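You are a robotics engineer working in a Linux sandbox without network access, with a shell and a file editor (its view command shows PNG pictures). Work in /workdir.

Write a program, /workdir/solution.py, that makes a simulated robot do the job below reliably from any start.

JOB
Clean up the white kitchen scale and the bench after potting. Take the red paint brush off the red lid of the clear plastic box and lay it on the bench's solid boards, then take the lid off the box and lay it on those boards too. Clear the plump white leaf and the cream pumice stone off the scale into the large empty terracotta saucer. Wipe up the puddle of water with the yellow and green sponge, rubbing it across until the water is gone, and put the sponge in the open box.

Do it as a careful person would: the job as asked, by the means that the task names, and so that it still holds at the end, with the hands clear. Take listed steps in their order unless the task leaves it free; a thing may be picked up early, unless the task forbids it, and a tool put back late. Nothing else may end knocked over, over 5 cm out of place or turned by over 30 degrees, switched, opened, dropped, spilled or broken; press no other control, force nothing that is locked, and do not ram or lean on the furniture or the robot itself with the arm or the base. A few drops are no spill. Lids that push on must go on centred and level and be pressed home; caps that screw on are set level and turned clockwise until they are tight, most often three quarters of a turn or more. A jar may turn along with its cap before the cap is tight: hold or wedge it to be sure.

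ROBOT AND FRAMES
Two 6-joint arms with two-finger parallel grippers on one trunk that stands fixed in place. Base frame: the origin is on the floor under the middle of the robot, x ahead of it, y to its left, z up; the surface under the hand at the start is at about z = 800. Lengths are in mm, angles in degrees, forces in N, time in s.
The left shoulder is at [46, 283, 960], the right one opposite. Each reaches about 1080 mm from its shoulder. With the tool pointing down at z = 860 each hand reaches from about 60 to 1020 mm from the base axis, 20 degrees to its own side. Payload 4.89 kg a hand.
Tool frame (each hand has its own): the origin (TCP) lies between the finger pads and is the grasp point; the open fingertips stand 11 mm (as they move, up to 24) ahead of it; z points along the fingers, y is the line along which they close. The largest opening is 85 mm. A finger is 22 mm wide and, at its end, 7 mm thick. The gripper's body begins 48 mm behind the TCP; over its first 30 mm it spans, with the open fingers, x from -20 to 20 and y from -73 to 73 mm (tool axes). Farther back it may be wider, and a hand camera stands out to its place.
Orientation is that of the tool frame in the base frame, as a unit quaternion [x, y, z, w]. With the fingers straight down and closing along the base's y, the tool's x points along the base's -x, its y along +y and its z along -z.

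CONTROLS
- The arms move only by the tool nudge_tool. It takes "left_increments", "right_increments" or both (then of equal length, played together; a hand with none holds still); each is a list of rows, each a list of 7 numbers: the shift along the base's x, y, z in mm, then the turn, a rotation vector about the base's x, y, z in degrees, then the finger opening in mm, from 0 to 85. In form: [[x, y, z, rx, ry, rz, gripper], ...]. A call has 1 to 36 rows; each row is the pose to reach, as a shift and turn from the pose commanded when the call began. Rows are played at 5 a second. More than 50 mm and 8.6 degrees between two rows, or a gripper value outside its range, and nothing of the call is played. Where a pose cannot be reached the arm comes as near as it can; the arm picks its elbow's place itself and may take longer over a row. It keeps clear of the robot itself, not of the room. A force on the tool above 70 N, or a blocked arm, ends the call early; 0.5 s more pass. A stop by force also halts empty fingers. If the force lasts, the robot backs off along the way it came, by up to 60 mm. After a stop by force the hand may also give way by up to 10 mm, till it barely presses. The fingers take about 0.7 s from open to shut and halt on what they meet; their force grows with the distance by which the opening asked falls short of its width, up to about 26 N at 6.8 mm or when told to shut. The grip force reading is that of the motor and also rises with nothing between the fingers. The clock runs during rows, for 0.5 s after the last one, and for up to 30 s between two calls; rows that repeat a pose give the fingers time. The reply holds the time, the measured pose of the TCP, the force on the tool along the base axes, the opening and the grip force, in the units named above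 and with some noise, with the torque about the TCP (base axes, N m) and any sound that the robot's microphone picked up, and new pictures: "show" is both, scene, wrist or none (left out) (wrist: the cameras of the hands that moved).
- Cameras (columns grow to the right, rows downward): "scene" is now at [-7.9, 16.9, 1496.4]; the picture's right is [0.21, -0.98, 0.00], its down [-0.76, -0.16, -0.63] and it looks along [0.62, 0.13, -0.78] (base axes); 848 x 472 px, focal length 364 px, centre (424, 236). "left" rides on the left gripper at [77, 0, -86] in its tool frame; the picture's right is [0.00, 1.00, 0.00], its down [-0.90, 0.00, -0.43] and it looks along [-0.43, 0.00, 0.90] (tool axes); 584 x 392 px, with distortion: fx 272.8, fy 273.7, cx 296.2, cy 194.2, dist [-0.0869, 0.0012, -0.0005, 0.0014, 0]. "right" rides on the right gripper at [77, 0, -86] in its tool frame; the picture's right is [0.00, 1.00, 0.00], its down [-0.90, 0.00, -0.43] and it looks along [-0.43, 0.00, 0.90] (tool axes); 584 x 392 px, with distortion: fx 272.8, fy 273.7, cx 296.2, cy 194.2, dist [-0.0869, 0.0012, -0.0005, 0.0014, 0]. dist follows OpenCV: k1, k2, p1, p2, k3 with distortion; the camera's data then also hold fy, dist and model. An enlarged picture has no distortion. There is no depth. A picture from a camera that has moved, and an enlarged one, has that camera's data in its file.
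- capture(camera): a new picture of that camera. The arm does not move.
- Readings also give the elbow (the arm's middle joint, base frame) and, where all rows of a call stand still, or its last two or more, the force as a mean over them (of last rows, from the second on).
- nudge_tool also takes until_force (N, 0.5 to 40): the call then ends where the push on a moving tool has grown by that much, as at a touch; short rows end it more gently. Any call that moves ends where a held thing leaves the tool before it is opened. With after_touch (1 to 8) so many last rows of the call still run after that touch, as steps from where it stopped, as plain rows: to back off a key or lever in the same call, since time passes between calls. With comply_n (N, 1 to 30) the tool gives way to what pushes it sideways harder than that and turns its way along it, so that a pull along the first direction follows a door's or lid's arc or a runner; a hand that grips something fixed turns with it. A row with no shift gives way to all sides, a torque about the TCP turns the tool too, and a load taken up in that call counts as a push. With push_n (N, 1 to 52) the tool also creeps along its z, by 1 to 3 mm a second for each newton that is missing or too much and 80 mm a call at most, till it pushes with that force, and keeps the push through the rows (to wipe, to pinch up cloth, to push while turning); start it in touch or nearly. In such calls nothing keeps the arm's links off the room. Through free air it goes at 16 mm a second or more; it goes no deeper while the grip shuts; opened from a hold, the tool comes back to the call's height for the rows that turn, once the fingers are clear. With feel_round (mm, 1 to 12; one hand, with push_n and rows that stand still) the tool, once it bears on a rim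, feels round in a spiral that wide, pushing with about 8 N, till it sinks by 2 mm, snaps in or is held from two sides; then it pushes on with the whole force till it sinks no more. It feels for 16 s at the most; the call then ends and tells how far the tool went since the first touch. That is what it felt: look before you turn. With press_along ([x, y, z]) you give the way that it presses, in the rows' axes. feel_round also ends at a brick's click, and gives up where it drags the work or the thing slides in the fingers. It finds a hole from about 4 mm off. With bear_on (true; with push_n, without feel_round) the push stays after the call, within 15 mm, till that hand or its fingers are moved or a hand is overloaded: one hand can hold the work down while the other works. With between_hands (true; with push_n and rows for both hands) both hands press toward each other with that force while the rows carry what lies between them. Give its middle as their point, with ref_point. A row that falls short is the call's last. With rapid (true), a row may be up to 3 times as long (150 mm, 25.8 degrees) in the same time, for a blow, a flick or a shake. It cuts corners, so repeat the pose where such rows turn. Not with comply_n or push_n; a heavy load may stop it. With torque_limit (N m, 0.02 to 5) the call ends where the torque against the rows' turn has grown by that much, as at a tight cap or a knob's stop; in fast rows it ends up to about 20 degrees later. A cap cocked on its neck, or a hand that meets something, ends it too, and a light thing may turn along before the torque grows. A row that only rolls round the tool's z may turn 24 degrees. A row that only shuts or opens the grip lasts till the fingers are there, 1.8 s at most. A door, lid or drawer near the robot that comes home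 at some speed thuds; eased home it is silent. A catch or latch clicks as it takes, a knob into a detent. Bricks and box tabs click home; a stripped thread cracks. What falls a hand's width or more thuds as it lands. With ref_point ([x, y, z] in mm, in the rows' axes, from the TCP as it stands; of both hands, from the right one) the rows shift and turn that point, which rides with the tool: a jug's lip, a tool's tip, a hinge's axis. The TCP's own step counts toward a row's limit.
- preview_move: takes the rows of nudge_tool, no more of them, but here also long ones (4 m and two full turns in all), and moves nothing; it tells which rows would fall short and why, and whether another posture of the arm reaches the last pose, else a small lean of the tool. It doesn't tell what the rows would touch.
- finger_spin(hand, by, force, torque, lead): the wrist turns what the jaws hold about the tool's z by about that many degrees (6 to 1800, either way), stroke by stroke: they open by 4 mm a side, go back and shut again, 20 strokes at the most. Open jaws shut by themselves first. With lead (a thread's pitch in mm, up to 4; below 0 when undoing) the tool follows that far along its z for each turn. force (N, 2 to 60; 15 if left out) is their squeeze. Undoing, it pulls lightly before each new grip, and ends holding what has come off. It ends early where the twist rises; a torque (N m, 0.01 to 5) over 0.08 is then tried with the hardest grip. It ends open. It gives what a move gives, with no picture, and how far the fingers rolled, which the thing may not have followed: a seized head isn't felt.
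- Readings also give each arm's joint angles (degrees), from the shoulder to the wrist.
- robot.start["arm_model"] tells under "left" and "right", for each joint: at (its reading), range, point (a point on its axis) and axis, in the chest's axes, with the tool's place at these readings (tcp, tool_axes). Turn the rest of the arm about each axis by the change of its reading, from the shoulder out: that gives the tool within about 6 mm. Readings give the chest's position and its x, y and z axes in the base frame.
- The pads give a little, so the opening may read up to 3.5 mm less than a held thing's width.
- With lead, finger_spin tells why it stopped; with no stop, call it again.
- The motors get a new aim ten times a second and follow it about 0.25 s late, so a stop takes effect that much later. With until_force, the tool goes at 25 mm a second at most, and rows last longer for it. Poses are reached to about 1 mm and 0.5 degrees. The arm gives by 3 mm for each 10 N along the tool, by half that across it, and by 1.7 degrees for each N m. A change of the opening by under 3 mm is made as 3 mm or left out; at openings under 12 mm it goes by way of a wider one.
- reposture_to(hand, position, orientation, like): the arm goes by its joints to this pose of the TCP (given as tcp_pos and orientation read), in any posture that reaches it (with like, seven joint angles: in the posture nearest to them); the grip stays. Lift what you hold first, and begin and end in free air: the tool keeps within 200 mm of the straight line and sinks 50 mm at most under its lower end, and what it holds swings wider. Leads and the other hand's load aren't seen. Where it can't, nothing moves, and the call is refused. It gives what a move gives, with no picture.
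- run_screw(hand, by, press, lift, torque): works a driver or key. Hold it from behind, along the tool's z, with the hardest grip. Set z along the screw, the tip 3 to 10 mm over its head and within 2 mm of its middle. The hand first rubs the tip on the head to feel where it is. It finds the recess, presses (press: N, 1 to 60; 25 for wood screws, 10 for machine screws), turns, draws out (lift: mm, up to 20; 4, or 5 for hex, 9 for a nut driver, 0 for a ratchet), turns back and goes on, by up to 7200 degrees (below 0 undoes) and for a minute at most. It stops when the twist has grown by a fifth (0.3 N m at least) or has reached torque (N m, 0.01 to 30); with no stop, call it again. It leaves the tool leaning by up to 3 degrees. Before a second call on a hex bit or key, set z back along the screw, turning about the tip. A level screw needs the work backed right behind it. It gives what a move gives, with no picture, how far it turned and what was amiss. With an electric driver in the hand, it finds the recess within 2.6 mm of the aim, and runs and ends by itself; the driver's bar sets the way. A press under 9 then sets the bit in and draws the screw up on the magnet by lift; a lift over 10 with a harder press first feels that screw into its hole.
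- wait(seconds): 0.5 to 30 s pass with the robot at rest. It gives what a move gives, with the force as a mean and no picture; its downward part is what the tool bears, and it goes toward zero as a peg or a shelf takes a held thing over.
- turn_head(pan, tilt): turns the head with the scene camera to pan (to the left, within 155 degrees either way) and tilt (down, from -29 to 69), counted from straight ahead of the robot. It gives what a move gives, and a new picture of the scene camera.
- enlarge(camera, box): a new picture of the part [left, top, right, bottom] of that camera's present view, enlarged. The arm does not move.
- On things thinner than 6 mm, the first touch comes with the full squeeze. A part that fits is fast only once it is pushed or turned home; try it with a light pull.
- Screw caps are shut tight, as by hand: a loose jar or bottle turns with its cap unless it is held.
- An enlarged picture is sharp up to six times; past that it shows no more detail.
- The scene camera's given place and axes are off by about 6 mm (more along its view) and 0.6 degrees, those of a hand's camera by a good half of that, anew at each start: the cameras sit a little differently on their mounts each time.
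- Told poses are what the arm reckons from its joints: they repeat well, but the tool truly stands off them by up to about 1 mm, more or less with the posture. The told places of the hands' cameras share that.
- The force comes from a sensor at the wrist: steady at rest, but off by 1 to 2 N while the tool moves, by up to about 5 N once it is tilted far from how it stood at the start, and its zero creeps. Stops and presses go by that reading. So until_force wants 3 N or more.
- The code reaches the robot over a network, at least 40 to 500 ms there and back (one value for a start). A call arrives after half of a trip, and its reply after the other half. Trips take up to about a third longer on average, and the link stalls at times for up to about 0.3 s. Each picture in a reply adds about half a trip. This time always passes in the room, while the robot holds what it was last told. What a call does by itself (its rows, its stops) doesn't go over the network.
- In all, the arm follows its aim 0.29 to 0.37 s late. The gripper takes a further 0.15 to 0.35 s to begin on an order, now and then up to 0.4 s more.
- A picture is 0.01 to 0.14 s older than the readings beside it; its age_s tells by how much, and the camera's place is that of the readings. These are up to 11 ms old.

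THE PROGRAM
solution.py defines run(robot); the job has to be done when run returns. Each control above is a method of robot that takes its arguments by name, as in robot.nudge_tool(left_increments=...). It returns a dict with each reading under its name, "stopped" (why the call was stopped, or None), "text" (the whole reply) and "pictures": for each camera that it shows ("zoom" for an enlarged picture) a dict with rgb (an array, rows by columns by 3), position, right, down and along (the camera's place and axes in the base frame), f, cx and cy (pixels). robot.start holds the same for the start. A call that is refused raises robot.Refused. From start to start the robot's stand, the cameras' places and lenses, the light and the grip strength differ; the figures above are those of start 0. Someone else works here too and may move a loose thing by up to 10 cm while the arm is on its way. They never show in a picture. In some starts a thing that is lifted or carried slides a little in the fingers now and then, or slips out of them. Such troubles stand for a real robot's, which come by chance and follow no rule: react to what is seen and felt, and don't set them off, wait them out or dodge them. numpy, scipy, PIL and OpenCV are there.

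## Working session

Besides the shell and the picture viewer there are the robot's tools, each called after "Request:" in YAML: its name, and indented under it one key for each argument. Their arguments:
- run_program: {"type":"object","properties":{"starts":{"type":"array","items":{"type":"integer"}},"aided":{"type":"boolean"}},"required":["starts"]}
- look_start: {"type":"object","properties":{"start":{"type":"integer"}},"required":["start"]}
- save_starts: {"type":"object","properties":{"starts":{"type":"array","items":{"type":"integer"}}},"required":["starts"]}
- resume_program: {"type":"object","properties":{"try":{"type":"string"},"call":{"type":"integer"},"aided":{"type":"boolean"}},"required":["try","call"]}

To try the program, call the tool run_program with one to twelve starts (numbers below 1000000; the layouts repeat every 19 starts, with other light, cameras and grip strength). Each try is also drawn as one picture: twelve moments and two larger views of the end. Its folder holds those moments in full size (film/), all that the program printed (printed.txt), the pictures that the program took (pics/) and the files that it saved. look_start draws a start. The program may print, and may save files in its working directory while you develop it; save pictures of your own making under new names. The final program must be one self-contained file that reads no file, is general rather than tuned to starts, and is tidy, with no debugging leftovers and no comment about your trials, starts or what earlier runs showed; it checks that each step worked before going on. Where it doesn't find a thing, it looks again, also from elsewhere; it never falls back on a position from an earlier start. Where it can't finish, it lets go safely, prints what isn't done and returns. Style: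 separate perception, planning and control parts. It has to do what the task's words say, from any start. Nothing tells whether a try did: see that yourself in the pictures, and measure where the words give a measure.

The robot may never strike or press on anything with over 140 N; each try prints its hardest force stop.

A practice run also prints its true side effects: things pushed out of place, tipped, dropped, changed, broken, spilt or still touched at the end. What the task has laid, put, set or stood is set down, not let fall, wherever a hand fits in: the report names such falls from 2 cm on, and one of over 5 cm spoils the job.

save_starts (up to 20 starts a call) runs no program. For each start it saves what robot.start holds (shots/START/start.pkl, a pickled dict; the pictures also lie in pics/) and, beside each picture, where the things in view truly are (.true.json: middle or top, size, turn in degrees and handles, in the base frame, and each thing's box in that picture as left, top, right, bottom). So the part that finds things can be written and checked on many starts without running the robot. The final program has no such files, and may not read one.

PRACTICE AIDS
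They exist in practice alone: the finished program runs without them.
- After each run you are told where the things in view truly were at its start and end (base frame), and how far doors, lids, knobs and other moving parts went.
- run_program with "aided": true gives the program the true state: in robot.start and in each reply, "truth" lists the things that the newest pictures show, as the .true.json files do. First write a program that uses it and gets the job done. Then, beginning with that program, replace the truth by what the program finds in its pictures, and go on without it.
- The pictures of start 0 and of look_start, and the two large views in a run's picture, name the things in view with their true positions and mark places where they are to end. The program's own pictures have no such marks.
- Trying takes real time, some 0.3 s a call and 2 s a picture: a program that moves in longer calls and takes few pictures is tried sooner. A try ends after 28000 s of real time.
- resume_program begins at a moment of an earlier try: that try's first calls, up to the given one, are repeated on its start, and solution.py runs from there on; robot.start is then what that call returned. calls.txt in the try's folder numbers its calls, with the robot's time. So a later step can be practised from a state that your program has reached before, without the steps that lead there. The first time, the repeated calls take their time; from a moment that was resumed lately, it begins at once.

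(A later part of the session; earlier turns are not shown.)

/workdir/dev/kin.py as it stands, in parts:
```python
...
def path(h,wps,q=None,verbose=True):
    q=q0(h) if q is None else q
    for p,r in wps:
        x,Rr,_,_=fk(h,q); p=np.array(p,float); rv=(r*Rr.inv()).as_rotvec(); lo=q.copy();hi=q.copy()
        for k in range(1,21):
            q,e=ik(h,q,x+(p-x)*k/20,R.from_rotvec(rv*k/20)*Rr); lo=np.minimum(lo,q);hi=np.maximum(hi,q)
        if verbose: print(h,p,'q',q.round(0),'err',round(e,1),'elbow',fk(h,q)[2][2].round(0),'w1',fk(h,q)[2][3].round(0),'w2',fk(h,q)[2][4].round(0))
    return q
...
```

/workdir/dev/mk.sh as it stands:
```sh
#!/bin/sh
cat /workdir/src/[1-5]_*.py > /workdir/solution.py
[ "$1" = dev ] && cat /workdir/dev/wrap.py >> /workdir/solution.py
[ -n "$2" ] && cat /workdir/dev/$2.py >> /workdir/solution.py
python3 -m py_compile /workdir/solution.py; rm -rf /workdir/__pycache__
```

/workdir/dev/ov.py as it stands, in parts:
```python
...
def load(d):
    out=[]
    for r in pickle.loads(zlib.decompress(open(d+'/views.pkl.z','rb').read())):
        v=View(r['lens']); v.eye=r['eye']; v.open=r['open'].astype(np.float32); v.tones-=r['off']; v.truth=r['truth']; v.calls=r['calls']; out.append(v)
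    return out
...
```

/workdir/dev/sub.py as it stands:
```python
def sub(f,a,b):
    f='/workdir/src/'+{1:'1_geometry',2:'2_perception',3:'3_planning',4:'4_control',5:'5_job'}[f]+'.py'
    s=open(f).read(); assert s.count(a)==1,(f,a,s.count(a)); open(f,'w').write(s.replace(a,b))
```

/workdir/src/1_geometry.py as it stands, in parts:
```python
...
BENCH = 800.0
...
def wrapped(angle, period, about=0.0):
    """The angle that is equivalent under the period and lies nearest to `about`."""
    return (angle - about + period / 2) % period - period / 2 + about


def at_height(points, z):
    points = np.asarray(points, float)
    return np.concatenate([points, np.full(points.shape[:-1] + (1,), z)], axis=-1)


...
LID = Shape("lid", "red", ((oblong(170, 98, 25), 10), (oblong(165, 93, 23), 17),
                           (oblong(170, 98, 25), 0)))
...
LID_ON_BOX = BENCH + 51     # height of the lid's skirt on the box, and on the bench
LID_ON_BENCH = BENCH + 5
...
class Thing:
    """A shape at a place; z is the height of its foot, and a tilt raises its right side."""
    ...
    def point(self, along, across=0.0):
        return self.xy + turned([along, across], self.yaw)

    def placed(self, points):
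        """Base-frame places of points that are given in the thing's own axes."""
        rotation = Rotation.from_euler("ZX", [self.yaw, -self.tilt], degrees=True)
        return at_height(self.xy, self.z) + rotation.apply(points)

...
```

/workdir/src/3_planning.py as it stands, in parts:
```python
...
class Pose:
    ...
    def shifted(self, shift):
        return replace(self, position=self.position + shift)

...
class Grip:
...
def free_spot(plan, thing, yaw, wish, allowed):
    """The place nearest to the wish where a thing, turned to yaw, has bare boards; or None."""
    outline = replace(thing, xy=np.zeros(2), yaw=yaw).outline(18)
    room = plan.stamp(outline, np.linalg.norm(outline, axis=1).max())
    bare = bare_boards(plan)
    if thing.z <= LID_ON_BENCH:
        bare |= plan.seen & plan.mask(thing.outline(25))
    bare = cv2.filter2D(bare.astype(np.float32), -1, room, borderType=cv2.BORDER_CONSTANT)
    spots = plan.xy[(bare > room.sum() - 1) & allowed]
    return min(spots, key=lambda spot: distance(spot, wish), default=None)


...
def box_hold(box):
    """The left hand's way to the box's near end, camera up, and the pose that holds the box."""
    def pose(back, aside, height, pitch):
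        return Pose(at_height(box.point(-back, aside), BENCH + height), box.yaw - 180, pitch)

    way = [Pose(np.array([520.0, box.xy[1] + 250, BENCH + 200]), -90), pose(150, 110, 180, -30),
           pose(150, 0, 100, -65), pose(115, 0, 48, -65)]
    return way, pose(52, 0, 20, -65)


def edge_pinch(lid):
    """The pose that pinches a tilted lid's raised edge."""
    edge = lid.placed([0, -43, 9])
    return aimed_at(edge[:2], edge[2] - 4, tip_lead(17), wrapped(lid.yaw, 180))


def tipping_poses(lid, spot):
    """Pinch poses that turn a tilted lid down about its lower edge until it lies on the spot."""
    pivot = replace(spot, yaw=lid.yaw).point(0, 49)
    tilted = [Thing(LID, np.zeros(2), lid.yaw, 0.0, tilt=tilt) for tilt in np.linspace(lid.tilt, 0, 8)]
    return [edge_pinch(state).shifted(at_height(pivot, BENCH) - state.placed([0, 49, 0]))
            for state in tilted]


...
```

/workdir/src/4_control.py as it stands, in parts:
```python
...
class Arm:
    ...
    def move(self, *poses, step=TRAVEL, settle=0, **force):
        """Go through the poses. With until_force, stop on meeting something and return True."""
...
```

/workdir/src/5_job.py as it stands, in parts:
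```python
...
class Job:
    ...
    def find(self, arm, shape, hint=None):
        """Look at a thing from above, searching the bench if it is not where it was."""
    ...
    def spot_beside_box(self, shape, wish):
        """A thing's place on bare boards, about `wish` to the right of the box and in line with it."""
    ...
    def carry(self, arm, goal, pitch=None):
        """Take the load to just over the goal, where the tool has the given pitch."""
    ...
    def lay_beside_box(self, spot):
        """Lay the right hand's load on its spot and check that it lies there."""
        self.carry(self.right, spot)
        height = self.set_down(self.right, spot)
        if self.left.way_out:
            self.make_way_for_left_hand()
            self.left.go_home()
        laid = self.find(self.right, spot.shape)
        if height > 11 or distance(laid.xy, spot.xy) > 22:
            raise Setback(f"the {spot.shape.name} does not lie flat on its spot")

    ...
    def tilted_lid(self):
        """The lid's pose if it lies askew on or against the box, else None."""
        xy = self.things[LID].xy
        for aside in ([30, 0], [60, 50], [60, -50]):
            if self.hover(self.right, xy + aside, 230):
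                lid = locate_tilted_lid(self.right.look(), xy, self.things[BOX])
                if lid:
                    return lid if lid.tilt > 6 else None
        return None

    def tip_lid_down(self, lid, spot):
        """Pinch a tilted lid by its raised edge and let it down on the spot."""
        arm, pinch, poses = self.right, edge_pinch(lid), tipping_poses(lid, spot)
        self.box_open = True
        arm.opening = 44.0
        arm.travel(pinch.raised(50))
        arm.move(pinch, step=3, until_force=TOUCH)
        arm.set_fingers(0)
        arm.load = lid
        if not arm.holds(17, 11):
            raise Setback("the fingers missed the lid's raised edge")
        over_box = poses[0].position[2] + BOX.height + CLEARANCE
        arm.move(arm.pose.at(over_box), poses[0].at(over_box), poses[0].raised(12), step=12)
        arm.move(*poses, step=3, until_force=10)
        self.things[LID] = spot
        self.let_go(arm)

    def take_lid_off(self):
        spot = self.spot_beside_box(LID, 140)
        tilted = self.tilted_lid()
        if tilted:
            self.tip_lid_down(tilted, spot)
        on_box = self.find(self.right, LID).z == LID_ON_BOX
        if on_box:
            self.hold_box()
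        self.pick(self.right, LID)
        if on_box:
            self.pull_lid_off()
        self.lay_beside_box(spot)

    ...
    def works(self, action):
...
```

Request:
run_program:
  starts: [29,30,31,32,33,34]
  aided: true

```text
start 29: the program ran to its end; ended at 407 s after 321 calls; force stops 0; side effects: seed box/cap on the floor; sponge was laid on the spill, not wiped over it; picture: runs/025_start29/film.png
truly, at the start (base frame, mm): paint brush middle [667.0, -315.0, 872.0], turned 11.0 degrees; cuttings box middle [650.0, -300.0, 830.0], turned 1.0 degrees; cocoon plant leaf middle [691.0, 155.0, 823.0], turned -90.0 degrees; pot saucer middle [890.0, 120.0, 810.0], turned -90.0 degrees; pumice stone middle [692.0, 83.0, 829.0], turned -88.0 degrees; sponge middle [670.0, -100.0, 816.0]; lid middle [650.0, -300.0, 859.0], turned 1.0 degrees; kitchen scale tare button middle [584.0, 65.0, 819.0], slid to -0.0 (shut 0.0, open 2.0); kitchen scale middle [670.0, 120.0, 809.0], turned -90.0 degrees
truly, at the end (base frame, mm): paint brush middle [663.0, -599.0, 806.0], turned 0.0 degrees; potting bench top [760.0, -300.0, 800.0], turned -90.0 degrees; cuttings box middle [614.0, -308.0, 830.0], turned -17.0 degrees; cocoon plant leaf middle [691.0, 155.0, 823.0], turned -90.0 degrees; pot saucer middle [890.0, 120.0, 810.0], turned -90.0 degrees; pumice stone middle [692.0, 83.0, 829.0], turned -88.0 degrees; sponge middle [670.0, -100.0, 816.0]; kitchen scale tare button middle [584.0, 65.0, 819.0], slid to -0.0 (shut 0.0, open 2.0); kitchen scale middle [670.0, 120.0, 809.0], turned -90.0 degrees
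truly, parts that move: kitchen scale tare button slides from 0 (shut) to 2 (open) mm: -0 at the start, -0 to -0 on the way, -0 at the end; label drawer slides from 0 (shut) to 320 (open) mm: 0 at the start, 0 to 0 on the way, 0 at the end; tool drawer slides from 0 (shut) to 320 (open) mm: 0 at the start, 0 to 0 on the way, -0 at the end; sprung prong of the tweezer spoon turns from 0 (shut) to 15 (open) degrees: -0 at the start, -0 to -0 on the way, -0 at the end; cloth drawer slides from 0 (shut) to 320 (open) mm: 0 at the start, 0 to 0 on the way, 0 at the end
True
True
FAKE SLIP lid 37 [652.0, -318.0, 869.0] 4
Setback: fake.
Setback: the lid was not found.
Setback: the lid was not found.
Setback: the lid was not found.
Setback: the lid was not found.
Setback: the lid was not found.
False

start 30: the program ran to its end; ended at 185 s after 99 calls; force stops 0; side effects: sponge was laid on the spill, not wiped over it; picture: runs/025_start30/film.png
truly, at the start (base frame, mm): paint brush middle [717.0, -265.0, 872.0], turned 11.0 degrees; potting bench top [810.0, -250.0, 800.0], turned -90.0 degrees; cuttings box middle [700.0, -250.0, 830.0], turned 1.0 degrees; cocoon plant leaf middle [741.0, 205.0, 823.0], turned -90.0 degrees; pot saucer middle [940.0, 170.0, 810.0], turned -90.0 degrees; pumice stone middle [742.0, 133.0, 829.0], turned -88.0 degrees; sponge middle [720.0, -50.0, 816.0]; kitchen scale tare button middle [634.0, 115.0, 819.0], slid to -0.0 (shut 0.0, open 2.0); lid middle [700.0, -250.0, 859.0], turned 1.0 degrees; kitchen scale middle [720.0, 170.0, 809.0], turned -90.0 degrees
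truly, at the end (base frame, mm): paint brush middle [713.0, -551.0, 806.0], turned 1.0 degrees; potting bench top [810.0, -250.0, 800.0], turned -90.0 degrees; cuttings box middle [700.0, -249.0, 830.0], turned 0.0 degrees; cocoon plant leaf middle [741.0, 205.0, 823.0], turned -90.0 degrees; pot saucer middle [940.0, 170.0, 810.0], turned -90.0 degrees; pumice stone middle [742.0, 133.0, 829.0], turned -88.0 degrees; sponge middle [720.0, -50.0, 816.0]; lid middle [710.0, -389.0, 813.0], turned 0.0 degrees; shrivelled leaf middle [893.0, -482.0, 803.0], turned -55.0 degrees; tool drawer middle [766.0, -250.0, 705.0], slid to 0.0 (shut 0.0, open 320.0); cream glazed pot middle [925.0, -635.0, 858.0], turned -90.0 degrees; kitchen scale tare button middle [634.0, 115.0, 819.0], slid to -0.0 (shut 0.0, open 2.0); kitchen scale middle [720.0, 170.0, 809.0], turned -90.0 degrees; sprung prong of the tweezer spoon middle [725.0, -772.0, 805.0], turned to -0.0 degrees (shut 0.0, open 15.0); large terracotta pot middle [1108.0, -511.0, 849.0], turned -90.0 degrees
truly, parts that move: kitchen scale tare button slides from 0 (shut) to 2 (open) mm: -0 at the start, -0 to -0 on the way, -0 at the end; label drawer slides from 0 (shut) to 320 (open) mm: 0 at the start, 0 to 0 on the way, 0 at the end; tool drawer slides from 0 (shut) to 320 (open) mm: 0 at the start, 0 to 0 on the way, 0 at the end; sprung prong of the tweezer spoon turns from 0 (shut) to 15 (open) degrees: -0 at the start, -0 to -0 on the way, -0 at the end; cloth drawer slides from 0 (shut) to 320 (open) mm: 0 at the start, 0 to 0 on the way, 0 at the end
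True
True
FAKE SLIP lid 27 [702.0, -270.0, 868.0] 11
Setback: fake.
True

start 31: the program ran to its end; ended at 312 s after 196 calls; force stops 0; side effects: sponge was laid on the spill, not wiped over it; picture: runs/025_start31/film.png
truly, at the start (base frame, mm): paint brush middle [667.0, -215.0, 872.0], turned 11.0 degrees; potting bench top [760.0, -200.0, 800.0], turned -90.0 degrees; cuttings box middle [650.0, -200.0, 830.0], turned 1.0 degrees; cocoon plant leaf middle [691.0, 255.0, 823.0], turned -90.0 degrees; pot saucer middle [890.0, 220.0, 810.0], turned -90.0 degrees; pumice stone middle [692.0, 183.0, 829.0], turned -88.0 degrees; sponge middle [670.0, 0.0, 816.0]; kitchen scale tare button middle [584.0, 165.0, 819.0], slid to -0.0 (shut 0.0, open 2.0); lid middle [650.0, -200.0, 859.0], turned 1.0 degrees; kitchen scale middle [670.0, 220.0, 809.0], turned -90.0 degrees
truly, at the end (base frame, mm): paint brush middle [663.0, -497.0, 806.0], turned 7.0 degrees; potting bench top [760.0, -200.0, 800.0], turned -90.0 degrees; cuttings box middle [650.0, -205.0, 830.0], turned -8.0 degrees; cocoon plant leaf middle [691.0, 255.0, 823.0], turned -90.0 degrees; pot saucer middle [890.0, 220.0, 810.0], turned -90.0 degrees; pumice stone middle [692.0, 183.0, 829.0], turned -88.0 degrees; sponge middle [670.0, 0.0, 816.0]; lid middle [665.0, -500.0, 818.0], turned -10.0 degrees; kitchen scale tare button middle [584.0, 165.0, 819.0], slid to -0.0 (shut 0.0, open 2.0); kitchen scale middle [670.0, 220.0, 809.0], turned -90.0 degrees; sprung prong of the tweezer spoon middle [676.0, -722.0, 805.0], turned to -0.0 degrees (shut 0.0, open 15.0)
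truly, parts that move: kitchen scale tare button slides from 0 (shut) to 2 (open) mm: -0 at the start, -0 to -0 on the way, -0 at the end; sprung prong of the tweezer spoon turns from 0 (shut) to 15 (open) degrees: -0 at the start, -0 to -0 on the way, -0 at the end; label drawer slides from 0 (shut) to 320 (open) mm: 0 at the start, 0 to 0 on the way, 0 at the end; tool drawer slides from 0 (shut) to 320 (open) mm: 0 at the start, 0 to 0 on the way, 0 at the end; cloth drawer slides from 0 (shut) to 320 (open) mm: 0 at the start, 0 to 0 on the way, 0 at the end
True
True
FAKE SLIP lid 13 [657.0, -252.0, 857.0] 59
Setback: fake.
Setback: the fingers do not hold the lid properly.
Setback: what the right hand held has slipped out.
Setback: the lid does not lie flat on its spot.
Setback: the fingers do not hold the lid properly.
Setback: the fingers do not hold the lid properly.
False

start 32: the program ran to its end; ended at 302 s after 188 calls; force stops 0; side effects: sponge was laid on the spill, not wiped over it; picture: runs/025_start32/film.png
truly, at the start (base frame, mm): paint brush middle [667.0, -265.0, 872.0], turned 11.0 degrees; potting bench top [760.0, -250.0, 800.0], turned -90.0 degrees; cuttings box middle [650.0, -250.0, 830.0], turned 1.0 degrees; cocoon plant leaf middle [691.0, 205.0, 823.0], turned -90.0 degrees; pot saucer middle [890.0, 170.0, 810.0], turned -90.0 degrees; pumice stone middle [692.0, 133.0, 829.0], turned -88.0 degrees; sponge middle [670.0, -50.0, 816.0]; kitchen scale tare button middle [584.0, 115.0, 819.0], slid to -0.0 (shut 0.0, open 2.0); lid middle [650.0, -250.0, 859.0], turned 1.0 degrees; kitchen scale middle [670.0, 170.0, 809.0], turned -90.0 degrees; lid middle [900.0, 305.0, 894.0], turned -90.0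 degrees
truly, at the end (base frame, mm): paint brush middle [662.0, -560.0, 806.0], turned 12.0 degrees; potting bench top [760.0, -250.0, 800.0], turned -90.0 degrees; cuttings box middle [650.0, -206.0, 830.0], turned -1.0 degrees; cocoon plant leaf middle [691.0, 205.0, 823.0], turned -90.0 degrees; pot saucer middle [890.0, 170.0, 810.0], turned -90.0 degrees; pumice stone middle [692.0, 133.0, 829.0], turned -88.0 degrees; sponge middle [670.0, -50.0, 816.0]; lid middle [661.0, -387.0, 813.0], turned -1.0 degrees; shrivelled leaf middle [843.0, -482.0, 803.0], turned -55.0 degrees; tool drawer middle [716.0, -250.0, 705.0], slid to 0.0 (shut 0.0, open 320.0); cream glazed pot middle [875.0, -635.0, 858.0], turned -90.0 degrees; kitchen scale tare button middle [584.0, 115.0, 819.0], slid to -0.0 (shut 0.0, open 2.0); kitchen scale middle [670.0, 170.0, 809.0], turned -90.0 degrees; sprung prong of the tweezer spoon middle [675.0, -772.0, 805.0], turned to -0.0 degrees (shut 0.0, open 15.0); large terracotta pot middle [1058.0, -511.0, 849.0], turned -90.0 degrees
truly, parts that move: kitchen scale tare button slides from 0 (shut) to 2 (open) mm: -0 at the start, -0 to -0 on the way, -0 at the end; label drawer slides from 0 (shut) to 320 (open) mm: 0 at the start, 0 to 0 on the way, 0 at the end; tool drawer slides from 0 (shut) to 320 (open) mm: 0 at the start, 0 to 0 on the way, 0 at the end; sprung prong of the tweezer spoon turns from 0 (shut) to 15 (open) degrees: -0 at the start, -0 to -0 on the way, -0 at the end; cloth drawer slides from 0 (shut) to 320 (open) mm: 0 at the start, 0 to 0 on the way, 0 at the end
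True
True
FAKE SLIP lid 64 [653.0, -325.0, 843.0] 51
Setback: fake.
Setback: what the right hand held has slipped out.
Setback: what the right hand held has slipped out.
Setback: the lid does not lie flat on its spot.
Setback: the fingers missed the lid's raised edge.
Setback: the lid does not lie flat on its spot.
True

start 33: the program ran to its end; ended at 234 s after 118 calls; force stops 0; side effects: sponge was laid on the spill, not wiped over it; picture: runs/025_start33/film.png
truly, at the start (base frame, mm): paint brush middle [667.0, -315.0, 872.0], turned 11.0 degrees; potting bench top [760.0, -300.0, 800.0], turned -90.0 degrees; cuttings box middle [650.0, -300.0, 830.0], turned 1.0 degrees; cocoon plant leaf middle [691.0, 155.0, 823.0], turned -90.0 degrees; pot saucer middle [890.0, 120.0, 810.0], turned -90.0 degrees; pumice stone middle [692.0, 83.0, 829.0], turned -88.0 degrees; sponge middle [670.0, -100.0, 816.0]; lid middle [650.0, -300.0, 859.0], turned 1.0 degrees; kitchen scale tare button middle [584.0, 65.0, 819.0], slid to -0.0 (shut 0.0, open 2.0); kitchen scale middle [670.0, 120.0, 809.0], turned -90.0 degrees; shrivelled leaf middle [843.0, -532.0, 803.0], turned -55.0 degrees; cream glazed pot middle [875.0, -685.0, 858.0], turned -90.0 degrees; lid middle [900.0, 255.0, 894.0], turned -90.0 degrees
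truly, at the end (base frame, mm): paint brush middle [663.0, -600.0, 806.0], turned 1.0 degrees; potting bench top [760.0, -300.0, 800.0], turned -90.0 degrees; cuttings box middle [650.0, -299.0, 830.0], turned 0.0 degrees; cocoon plant leaf middle [691.0, 155.0, 823.0], turned -90.0 degrees; pot saucer middle [890.0, 120.0, 810.0], turned -90.0 degrees; pumice stone middle [692.0, 83.0, 829.0], turned -88.0 degrees; sponge middle [670.0, -100.0, 816.0]; lid middle [661.0, -438.0, 813.0], turned 0.0 degrees; shrivelled leaf middle [843.0, -532.0, 803.0], turned -55.0 degrees; tool drawer middle [716.0, -300.0, 705.0], slid to 0.0 (shut 0.0, open 320.0); cream glazed pot middle [875.0, -685.0, 858.0], turned -90.0 degrees; kitchen scale tare button middle [584.0, 65.0, 819.0], slid to -0.0 (shut 0.0, open 2.0); kitchen scale middle [670.0, 120.0, 809.0], turned -90.0 degrees; sprung prong of the tweezer spoon middle [675.0, -822.0, 805.0], turned to -0.0 degrees (shut 0.0, open 15.0); large terracotta pot middle [1058.0, -561.0, 849.0], turned -90.0 degrees
truly, parts that move: kitchen scale tare button slides from 0 (shut) to 2 (open) mm: -0 at the start, -0 to -0 on the way, -0 at the end; label drawer slides from 0 (shut) to 320 (open) mm: 0 at the start, 0 to 0 on the way, 0 at the end; tool drawer slides from 0 (shut) to 320 (open) mm: 0 at the start, 0 to 0 on the way, 0 at the end; sprung prong of the tweezer spoon turns from 0 (shut) to 15 (open) degrees: -0 at the start, -0 to -0 on the way, -0 at the end; cloth drawer slides from 0 (shut) to 320 (open) mm: 0 at the start, 0 to 0 on the way, 0 at the end
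True
True
FAKE SLIP lid 22 [652.0, -314.0, 869.0] 7
Setback: fake.
Setback: what the right hand held has slipped out.
True

start 34: the program ran to its end; ended at 425 s after 322 calls; force stops 0; side effects: seed box/cap on the floor; sponge was laid on the spill, not wiped over it; picture: runs/025_start34/film.png
truly, at the start (base frame, mm): paint brush middle [717.0, -265.0, 872.0], turned 11.0 degrees; potting bench top [810.0, -250.0, 800.0], turned -90.0 degrees; cuttings box middle [700.0, -250.0, 830.0], turned 1.0 degrees; cocoon plant leaf middle [741.0, 205.0, 823.0], turned -90.0 degrees; pot saucer middle [940.0, 170.0, 810.0], turned -90.0 degrees; pumice stone middle [742.0, 133.0, 829.0], turned -88.0 degrees; sponge middle [720.0, -50.0, 816.0]; lid middle [700.0, -250.0, 859.0], turned 1.0 degrees; kitchen scale tare button middle [634.0, 115.0, 819.0], slid to -0.0 (shut 0.0, open 2.0); kitchen scale middle [720.0, 170.0, 809.0], turned -90.0 degrees
truly, at the end (base frame, mm): paint brush middle [712.0, -550.0, 806.0], turned 1.0 degrees; potting bench top [810.0, -250.0, 800.0], turned -90.0 degrees; cuttings box middle [659.0, -251.0, 830.0], turned -28.0 degrees; cocoon plant leaf middle [741.0, 205.0, 823.0], turned -90.0 degrees; pot saucer middle [940.0, 170.0, 810.0], turned -90.0 degrees; pumice stone middle [742.0, 133.0, 829.0], turned -88.0 degrees; sponge middle [720.0, -50.0, 816.0]; kitchen scale tare button middle [634.0, 115.0, 819.0], slid to -0.0 (shut 0.0, open 2.0); kitchen scale middle [720.0, 170.0, 809.0], turned -90.0 degrees
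truly, parts that move: kitchen scale tare button slides from 0 (shut) to 2 (open) mm: -0 at the start, -0 to -0 on the way, -0 at the end; label drawer slides from 0 (shut) to 320 (open) mm: 0 at the start, 0 to 0 on the way, 0 at the end; tool drawer slides from 0 (shut) to 320 (open) mm: 0 at the start, 0 to 0 on the way, 0 at the end; sprung prong of the tweezer spoon turns from 0 (shut) to 15 (open) degrees: -0 at the start, -0 to -0 on the way, -0 at the end; cloth drawer slides from 0 (shut) to 320 (open) mm: 0 at the start, 0 to 0 on the way, 0 at the end
True
True
FAKE SLIP lid 31 [702.0, -271.0, 868.0] 12
Setback: fake.
Setback: the lid was not found.
Setback: the lid was not found.
Setback: the lid was not found.
Setback: the lid was not found.
Setback: the lid was not found.
False
```

```bash
cd /workdir; show(){ n=$(grep -n "FAKE SLIP" runs/025_start$1/log.txt | sed -n 1p | cut -d: -f1); sed -n "$((n-1)),$((n+$2))p" runs/025_start$1/log.txt | cut -c1-135 | grep -v "capture"; echo =====; }; show 34 16; show 31 48; show 32 62
```

```text
      true lid [701.0, -248.0, 897.0] -> [702.0, -271.0, 868.0] 0.0 12
FAKE SLIP
62 t110 r 1 [ 704. -362.  950.] gap 22.0 gf 0.0 F [0.5, -0.3, -0.9] 
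63 t112 r 9 [ 500. -450. 1100.] gap 85.2 gf 0.1 F [0.1, 0.3, -1.0] 
64 t114 l 3 [ 648. -250.  820.] gap 85.2 gf 0.1 F [-0.8, -1.0, -2.1] 
65 t116 l 9 [ 585. -251.  848.] gap 85.2 gf 0.1 F [-0.1, -0.9, -2.2] 
      true cuttings box [700.0, -249.0, 830.0] -> [661.0, -258.0, 830.0] -20.0 0
      true lid [702.0, -273.0, 868.0] -> [653.0, -298.0, 877.0] -10.0 31
66 t121 l 21 [ 519.   -1. 1000.] gap 85.2 gf 0.0 F [-0.4, 0.5, -0.5] heard: thud
      true cuttings box [661.0, -258.0, 830.0] -> [659.0, -251.0, 830.0] -28.0 0
67 t125 l 14 [ 480.  329. 1100.] gap 85.2 gf 0.0 F [-0.1, 0.2, 0.1] 
69 t127 r 7 [ 700. -388. 1090.] gap 85.2 gf 0.1 F [-0.5, 0.0, -1.0] 
72 t129 r 4 [ 734. -362. 1030.] gap 85.2 gf 0.1 F [0.6, 0.1, 0.2] 
   TILT None ([653.0, -298.0, 877.0], -10.0, 31)
75 t131 r 4 [ 765. -312. 1030.] gap 85.2 gf 0.1 F [-0.3, 0.3, -0.8] 
=====
      true lid [650.0, -199.0, 896.0] -> [657.0, -252.0, 857.0] 1.0 59
FAKE SLIP
62 t109 r 1 [ 654. -296.  950.] gap 22.1 gf 0.1 F [0.4, 0.0, 0.0] 
63 t111 r 9 [ 500. -449. 1100.] gap 85.1 gf 0.0 F [0.6, 0.2, 0.2] 
64 t113 l 3 [ 600. -200.  820.] gap 85.1 gf 0.0 F [0.3, 0.4, -1.5] 
      true lid [657.0, -252.0, 857.0] -> [655.0, -257.0, 854.0] -3.0 48
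65 t115 l 9 [ 537. -201.  848.] gap 85.1 gf 0.1 F [0.7, 0.7, -1.8] 
      true lid [655.0, -257.0, 854.0] -> [618.0, -302.0, 838.0] -31.0 40
66 t120 l 21 [ 520.   50. 1000.] gap 85.1 gf 0.0 F [-0.7, -0.2, 0.0] 
67 t124 l 14 [ 480.  330. 1100.] gap 85.1 gf 0.1 F [-0.2, -0.2, -0.3] 
69 t126 r 7 [ 651. -340. 1090.] gap 85.1 gf 0.1 F [-0.2, 0.0, 0.6] 
72 t128 r 6 [ 651. -490. 1090.] gap 85.1 gf 0.0 F [0.2, 0.3, 0.1] 
75 t130 r 7 [ 684. -296. 1030.] gap 85.1 gf 0.0 F [0.4, -0.1, 0.4] 
   TILT None ([617.0, -302.0, 838.0], -30.0, 40)
78 t132 r 4 [ 714. -246. 1030.] gap 85.1 gf 0.2 F [0.2, -0.4, 0.5] 
   TILT None ([617.0, -302.0, 838.0], -30.0, 40)
81 t135 r 5 [ 714. -347. 1030.] gap 85.1 gf 0.0 F [0.3, 0.6, 0.3] 
   TILT None ([617.0, -302.0, 838.0], -30.0, 40)
84 t137 r 4 [ 654. -296.  990.] gap 85.1 gf 0.1 F [0.2, 0.1, 0.3] 
   LOC lid [ 620. -295.] yaw -30 z 805 s 0.78 err [3.1 6.5] -0
86 t140 r 9 [ 599. -333.  894.] gap 30.4 gf 0.0 F [0.1, -0.3, 0.7] 
   LOC lid [ 628. -282.] yaw -30 z 805 s 0.54 err [11.5 20. ] -0
   LOC lid [ 625. -299.] yaw -15 z 851 s 0.74 err [7.9 3.2] 15
   LOC lid [ 624. -289.] yaw -22 z 805 s 0.55 err [ 7.3 13.4] 8
88 t144 r 4 [ 608. -329.  894.] gap 30.4 gf 0.0 F [0.2, -0.5, 0.6] 
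   LOC lid [ 623. -287.] yaw -21 z 805 s 0.51 err [ 6.5 15.2] 9
   LOC lid [ 624. -294.] yaw -27 z 851 s 0.76 err [6.8 8. ] 3
   LOC lid [ 624. -286.] yaw -21 z 805 s 0.51 err [ 6.6 15.6] 9
90 t149 r 2 [ 608. -327.  889.] gap 30.4 gf 0.0 F [0.2, 0.2, 0.6] 
91 t152 r 7 [ 609. -327.  864.] gap 30.4 gf 0.0 F [0.4, 0.1, 0.8] stopped in row 7 (right hand): TOUCH
92 t153 r 25 [ 609. -327.  864.] gap 30.4 gf 0.1 F [0.0, 0.0, 1.4] stopped in row 4 (right hand): TOUCH
93 t154 r 1 [ 609. -327.  864.] gap 30.4 gf 0.0 F [-0.1, 0.2, 0.9] 
94 t156 r 3 [ 609. -327.  864.] gap 0.0 gf 17.0 F [-0.2, 0.1, 0.4] 
95 t158 r 13 [ 609. -327.  851.] gap 0.0 gf 17.0 F [-0.2, -0.4, 0.7] stopped in row 7 (right hand): TOUCH
96 t159 r 3 [ 608. -327.  851.] gap 14.0 gf 0.1 F [0.5, -0.2, 1.3] 
      true lid [618.0, -301.0, 838.0] -> [619.0, -295.0, 838.0] -25.0 40
97 t161 r 5 [ 608. -327.  901.] gap 14.0 gf 0.0 F [0.5, 0.3, 0.1] 
98 t162 r 2 [ 608. -327.  950.] gap 14.0 gf 0.1 F [0.0, -0.1, 0.2] 
99 t164 r 8 [ 500. -450. 1100.] gap 85.1 gf 0.0 F [0.4, 0.2, 0.5] 
101 t167 r 7 [ 650. -338. 1090.] gap 85.1 gf 0.0 F [0.3, -0.4, 0.4] 
104 t168 r 4 [ 638. -327. 1030.] gap 85.1 gf 0.1 F [0.2, -0.3, 0.8] 
=====
      true lid [651.0, -248.0, 896.0] -> [653.0, -325.0, 843.0] 14.0 51
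FAKE SLIP
61 t109 r 1 [ 656. -397.  950.] gap 22.0 gf 0.0 F [0.0, -0.1, 0.3] 
62 t111 r 8 [ 500. -450. 1100.] gap 84.7 gf 0.0 F [-0.1, 0.0, 0.4] 
63 t113 l 3 [ 598. -248.  820.] gap 85.1 gf 0.0 F [0.0, 0.6, -1.7] 
64 t116 l 9 [ 534. -250.  848.] gap 85.1 gf 0.0 F [0.7, -0.4, -2.0] 
      true lid [655.0, -328.0, 843.0] -> [662.0, -330.0, 838.0] 4.0 40
65 t120 l 21 [ 520.    1. 1000.] gap 85.1 gf 0.1 F [-0.4, 0.2, -0.6] 
66 t124 l 14 [ 480.  330. 1100.] gap 85.1 gf 0.0 F [0.2, 0.0, -0.6] 
68 t126 r 6 [ 650. -388. 1090.] gap 84.7 gf 0.0 F [-0.3, 0.1, 0.3] 
71 t128 r 4 [ 686. -397. 1030.] gap 84.7 gf 0.0 F [0.1, 0.1, 0.0] 
   TILT [ 662. -330.  833.] yaw 183 z 827 tilt 42 ([662.0, -330.0, 838.0], 4.0, 40)
73 t130 r 6 [ 660. -298.  934.] gap 43.6 gf 0.0 F [0.4, 0.1, 0.3] 
74 t134 r 17 [ 660. -298.  883.] gap 43.6 gf 0.0 F [0.1, 0.1, 0.7] 
75 t136 r 3 [ 661. -298.  886.] gap 21.1 gf 35.1 F [0.8, -0.4, 4.6] 
76 t142 r 25 [ 658. -437.  901.] gap 20.0 gf 34.6 F [-0.1, -0.1, 0.2] 
      true lid [662.0, -331.0, 838.0] -> [659.0, -468.0, 851.0] 3.0 44
77 t147 r 25 [ 656. -411.  847.] gap 12.1 gf 35.3 F [0.2, 0.4, 2.9] 
      true lid [659.0, -468.0, 851.0] -> [658.0, -455.0, 816.0] 3.0 2
78 t149 r 7 [ 657. -410.  844.] gap 0.0 gf 25.4 F [0.0, -0.4, 3.7] stopped in row 5 (right hand): the held thing left the tool; the com
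      true lid [658.0, -455.0, 816.0] -> [658.0, -442.0, 842.0] -1.0 48
79 t150 r 4 [ 657. -410.  863.] gap 0.0 gf 26.9 F [-0.4, 0.1, 0.3] stopped in row 3 (right hand): the held thing left the tool; the com
      true lid [658.0, -442.0, 842.0] -> [658.0, -462.0, 813.0] 0.0 3
81 t153 r 13 [ 650. -388. 1090.] gap 0.0 gf 27.2 F [0.2, 0.3, 0.1] 
84 t156 r 9 [ 650. -538. 1090.] gap 0.0 gf 26.7 F [0.1, 0.3, 0.1] 
87 t159 r 9 [ 687. -410. 1030.] gap 0.0 gf 27.4 F [0.2, -0.2, 0.1] 
   TILT [ 657. -464.  808.] yaw 181 z 800 tilt 5 ([658.0, -462.0, 813.0], 0.0, 3)
90 t161 r 5 [ 657. -410.  990.] gap 0.0 gf 26.7 F [0.2, 0.1, -0.4] 
   LOC lid [ 657. -463.] yaw 0 z 805 s 0.94 err [-1. -1.] 0
93 t164 r 5 [ 657. -463.  990.] gap 0.0 gf 27.1 F [0.5, 0.3, 0.1] 
   LOC lid [ 657. -462.] yaw -0 z 805 s 0.94 err [-0.7  0.1] -0
95 t168 r 8 [ 657. -505.  894.] gap 29.9 gf 0.1 F [0.3, 0.1, 0.2] 
   LOC lid [ 658. -461.] yaw -2 z 805 s 0.92 err [-0.4  1.3] -2
97 t170 r 2 [ 657. -504.  888.] gap 29.9 gf 0.1 F [0.8, 0.0, -0.1] 
98 t172 r 7 [ 657. -504.  857.] gap 29.9 gf 0.0 F [0.2, 0.3, 0.3] 
99 t176 r 22 [ 657. -504.  842.] gap 29.9 gf 0.0 F [0.2, 0.5, 1.1] stopped in row 17 (right hand): TOUCH
100 t177 r 1 [ 657. -504.  842.] gap 29.9 gf 0.0 F [0.1, 0.2, 0.9] 
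101 t179 r 3 [ 657. -504.  843.] gap 12.1 gf 34.7 F [0.6, 0.2, 2.6] 
102 t180 r 5 [ 656. -504.  876.] gap 12.1 gf 34.7 F [0.3, -0.1, -0.1] 
      true lid [659.0, -462.0, 813.0] -> [658.0, -462.0, 846.0] -2.0 3
103 t184 r 13 [ 688. -694.  864.] gap 12.1 gf 35.0 F [0.7, 0.2, -0.4] 
      true lid [658.0, -462.0, 846.0] -> [689.0, -652.0, 834.0] -1.0 3
104 t186 r 9 [ 688. -608.  863.] gap 12.1 gf 35.5 F [0.5, 0.2, 0.1] 
      true lid [689.0, -652.0, 834.0] -> [690.0, -566.0, 833.0] -1.0 3
105 t189 r 19 [ 689. -608.  853.] gap 12.1 gf 34.4 F [0.9, 0.1, 0.2] stopped in row 10 (right hand): TOUCH
      true lid [690.0, -566.0, 833.0] -> [690.0, -566.0, 824.0] -1.0 4
106 t190 r 3 [ 689. -608.  853.] gap 26.0 gf 0.1 F [0.8, 0.1, 0.5] 
      true lid [690.0, -566.0, 824.0] -> [690.0, -566.0, 819.0] -1.0 7
107 t192 r 5 [ 689. -608.  903.] gap 26.0 gf 0.1 F [0.5, 0.5, -0.1] 
109 t194 r 6 [ 688. -652.  991.] gap 85.1 gf 0.1 F [0.5, 0.4, -0.2] 
   LOC lid [ 689. -562.] yaw -5 z 805 s 0.85 err [-0.9  4.3] -4
112 t196 r 4 [ 688. -562.  991.] gap 85.1 gf 0.1 F [0.4, -0.1, 0.5] 
   LOC lid [ 688. -564.] yaw -2 z 805 s 0.87 err [-2.5  1.5] -1
114 t200 r 8 [ 499. -450. 1100.] gap 85.1 gf 0.0 F [0.0, 0.4, 0.4] 
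=====
```

```bash
cd /workdir; show(){ n=$(grep -n "FAKE SLIP" runs/025_start$1/log.txt | sed -n 1p | cut -d: -f1); sed -n "$((n+$3)),$((n+$2))p" runs/025_start$1/log.txt | cut -c1-135 | grep -v "capture"; echo =====; }; show 33 24 6; show 30 22 6
cat > /tmp/e.py <<'E'
import sys; sys.path.insert(0,'dev')
from sub import sub
sub(3,'''           pose(150, 0, 100, -65), pose(115, 0, 48, -65)]''','''           pose(150, 0, 100, -65), pose(125, 0, 22, -65)]''')
sub(3,'''    pivot = replace(spot, yaw=lid.yaw).point(0, 49)
    tilted = [Thing(LID, np.zeros(2), lid.yaw, 0.0, tilt=tilt) for tilt in np.linspace(lid.tilt, 0, 8)]
    return [edge_pinch(state).shifted(at_height(pivot, BENCH) - state.placed([0, 49, 0]))
            for state in tilted]
''','''    flat = replace(spot, yaw=wrapped(spot.yaw, 180, lid.yaw))
    states = [replace(flat, tilt=tilt) for tilt in np.linspace(lid.tilt, 8, 8)]
    return [edge_pinch(state).shifted(flat.placed([0, 49, 0]) - state.placed([0, 49, 0]))
            for state in states]
''')
sub(3,'''    if thing.z <= LID_ON_BENCH:''','''    if thing.z <= LID_ON_BENCH or thing.tilt:''')
sub(5,'''        arm.move(*poses, step=3, until_force=10)''','''        arm.move(*poses, step=5, until_force=5)''')
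sub(5,'''        for aside in ([30, 0], [60, 50], [60, -50]):''','''        for aside in ([10, 0], [-40, 0], [50, 50], [50, -50]):''')
sub(5,'''                if lid:
                    return lid if lid.tilt > 6 else None
''','''                if lid:
                    self.things[LID] = lid
                    return lid if lid.tilt > 6 else None
''')
sub(5,'''        spot = self.spot_beside_box(LID, 140)
        tilted = self.tilted_lid()
        if tilted:
            self.tip_lid_down(tilted, spot)
        on_box = self.find(self.right, LID).z == LID_ON_BOX
        if on_box:
''','''        tilted = self.tilted_lid()
        if tilted:
            self.tip_lid_down(tilted, self.spot_beside_box(LID, 140))
        on_box = self.find(self.right, LID).z == LID_ON_BOX
        spot = self.spot_beside_box(LID, 140)
        if on_box:
''')
sub(5,'''        self.carry(self.right, spot)
        height =''','''        spot = replace(spot, yaw=wrapped(spot.yaw, spot.shape.period, self.right.load.yaw))
        self.carry(self.right, spot)
        height =''')
E
python3 /tmp/e.py; sed -n '/def make_safe/,/def prepare/p' src/5_job.py
```

```text
66 t140 l 21 [ 520.  -50. 1000.] gap 85.2 gf 0.1 F [-0.4, 0.6, -0.7] 
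67 t144 l 14 [ 480.  330. 1100.] gap 85.2 gf 0.1 F [-0.7, 0.2, -0.1] 
69 t147 r 6 [ 651. -439. 1090.] gap 84.9 gf 0.0 F [0.3, 0.1, -0.3] 
72 t150 r 4 [ 683. -395. 1030.] gap 84.9 gf 0.0 F [-0.5, -0.1, -0.4] 
   TILT [ 652. -315.  863.] yaw 182 z 855 tilt 9 ([651.0, -316.0, 865.0], 2.0, 12)
74 t153 r 7 [ 650. -273.  941.] gap 44.0 gf 0.1 F [0.1, 0.0, -0.2] 
75 t157 r 17 [ 650. -273.  895.] gap 44.0 gf 0.1 F [0.2, 0.2, 0.8] stopped in row 17 (right hand): TOUCH
76 t159 r 3 [ 650. -272.  898.] gap 12.1 gf 42.4 F [0.1, 0.0, 5.0] 
      true lid [651.0, -316.0, 865.0] -> [651.0, -315.0, 869.0] 2.0 0
77 t164 r 20 [ 658. -398.  856.] gap 12.1 gf 42.8 F [-0.1, 0.3, -0.3] 
      true lid [651.0, -315.0, 869.0] -> [658.0, -441.0, 827.0] 2.0 0
78 t166 r 11 [ 658. -397.  842.] gap 12.1 gf 42.4 F [0.2, -0.3, 1.1] stopped in row 9 (right hand): TOUCH
      true lid [658.0, -441.0, 827.0] -> [658.0, -439.0, 814.0] 3.0 4
79 t168 r 3 [ 657. -397.  842.] gap 25.7 gf 0.1 F [-0.5, 0.6, 1.1] 
      true lid [658.0, -439.0, 814.0] -> [658.0, -447.0, 815.0] 3.0 5
80 t170 r 5 [ 657. -397.  891.] gap 26.0 gf 0.1 F [0.3, -0.4, -0.3] 
82 t172 r 6 [ 658. -439.  990.] gap 85.2 gf 0.2 F [-0.1, 0.5, -0.8] 
=====
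66 t128 l 21 [ 521.    0. 1000.] gap 85.1 gf 0.1 F [0.2, 0.3, -0.5] 
67 t132 l 14 [ 480.  330. 1100.] gap 85.1 gf 0.1 F [-0.3, -0.2, -0.9] 
69 t134 r 7 [ 699. -388. 1090.] gap 85.1 gf 0.0 F [0.8, -0.2, -1.0] 
72 t136 r 4 [ 734. -362. 1030.] gap 85.1 gf 0.0 F [-0.6, -0.4, -0.9] 
   TILT [ 703. -271.  862.] yaw 183 z 854 tilt 11 ([701.0, -273.0, 864.0], 3.0, 13)
74 t139 r 7 [ 699. -230.  942.] gap 44.2 gf 0.1 F [0.8, -0.1, -0.3] 
75 t143 r 17 [ 699. -230.  895.] gap 44.2 gf 0.3 F [0.5, -0.5, 0.8] stopped in row 17 (right hand): TOUCH
76 t144 r 3 [ 700. -229.  898.] gap 12.2 gf 22.9 F [0.3, -0.5, 4.7] 
      true lid [701.0, -273.0, 864.0] -> [701.0, -272.0, 868.0] 3.0 2
77 t149 r 20 [ 707. -350.  859.] gap 12.2 gf 23.3 F [0.2, 0.7, -1.2] 
      true lid [701.0, -272.0, 868.0] -> [708.0, -392.0, 829.0] 3.0 2
78 t152 r 11 [ 707. -348.  842.] gap 12.2 gf 22.5 F [1.2, 0.2, 0.9] stopped in row 9 (right hand): TOUCH
      true lid [708.0, -392.0, 829.0] -> [709.0, -390.0, 813.0] 4.0 3
79 t153 r 3 [ 707. -348.  842.] gap 25.9 gf 0.1 F [0.3, 0.7, 0.9] 
      true lid [709.0, -390.0, 813.0] -> [709.0, -397.0, 813.0] 4.0 3
=====
    def make_safe(self):
        """Set down what is held, note where that was or where it slipped, and park both hands."""
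        for arm in (self.right, self.left):
            tips = arm.pose.ahead(tip_lead(arm.gap))
            if arm.load:
                self.things[arm.load.shape] = replace(arm.load, xy=tips[:2])
            if arm.load and not arm.slipped:
                box = self.things.get(BOX)
                floor = box.top if box and box.covers(tips[:2], 10) else BENCH + 2
                arm.move(arm.pose.raised(min(0, floor - tips[2])), step=3, until_force=TOUCH)
                self.let_go(arm)
            elif not arm.way_out and arm.pose.position[2] < BENCH + 120:
                arm.move(arm.pose.raised(40), step=10)
            arm.load, arm.slipped = None, False
            arm.go_home()

    # ---- Steps -----------------------------------------------------------------------

    def prepare(self):
```

```bash
cd /workdir; cat > /tmp/e.py <<'E'
import sys; sys.path.insert(0,'dev')
from sub import sub
sub(5,'''            self.works(self.make_safe)
''','''            if not self.works(self.make_safe):
                self.works(self.make_safe)
''')
E
python3 /tmp/e.py; sh dev/mk.sh dev x_lid
```

```text
(no output)
```

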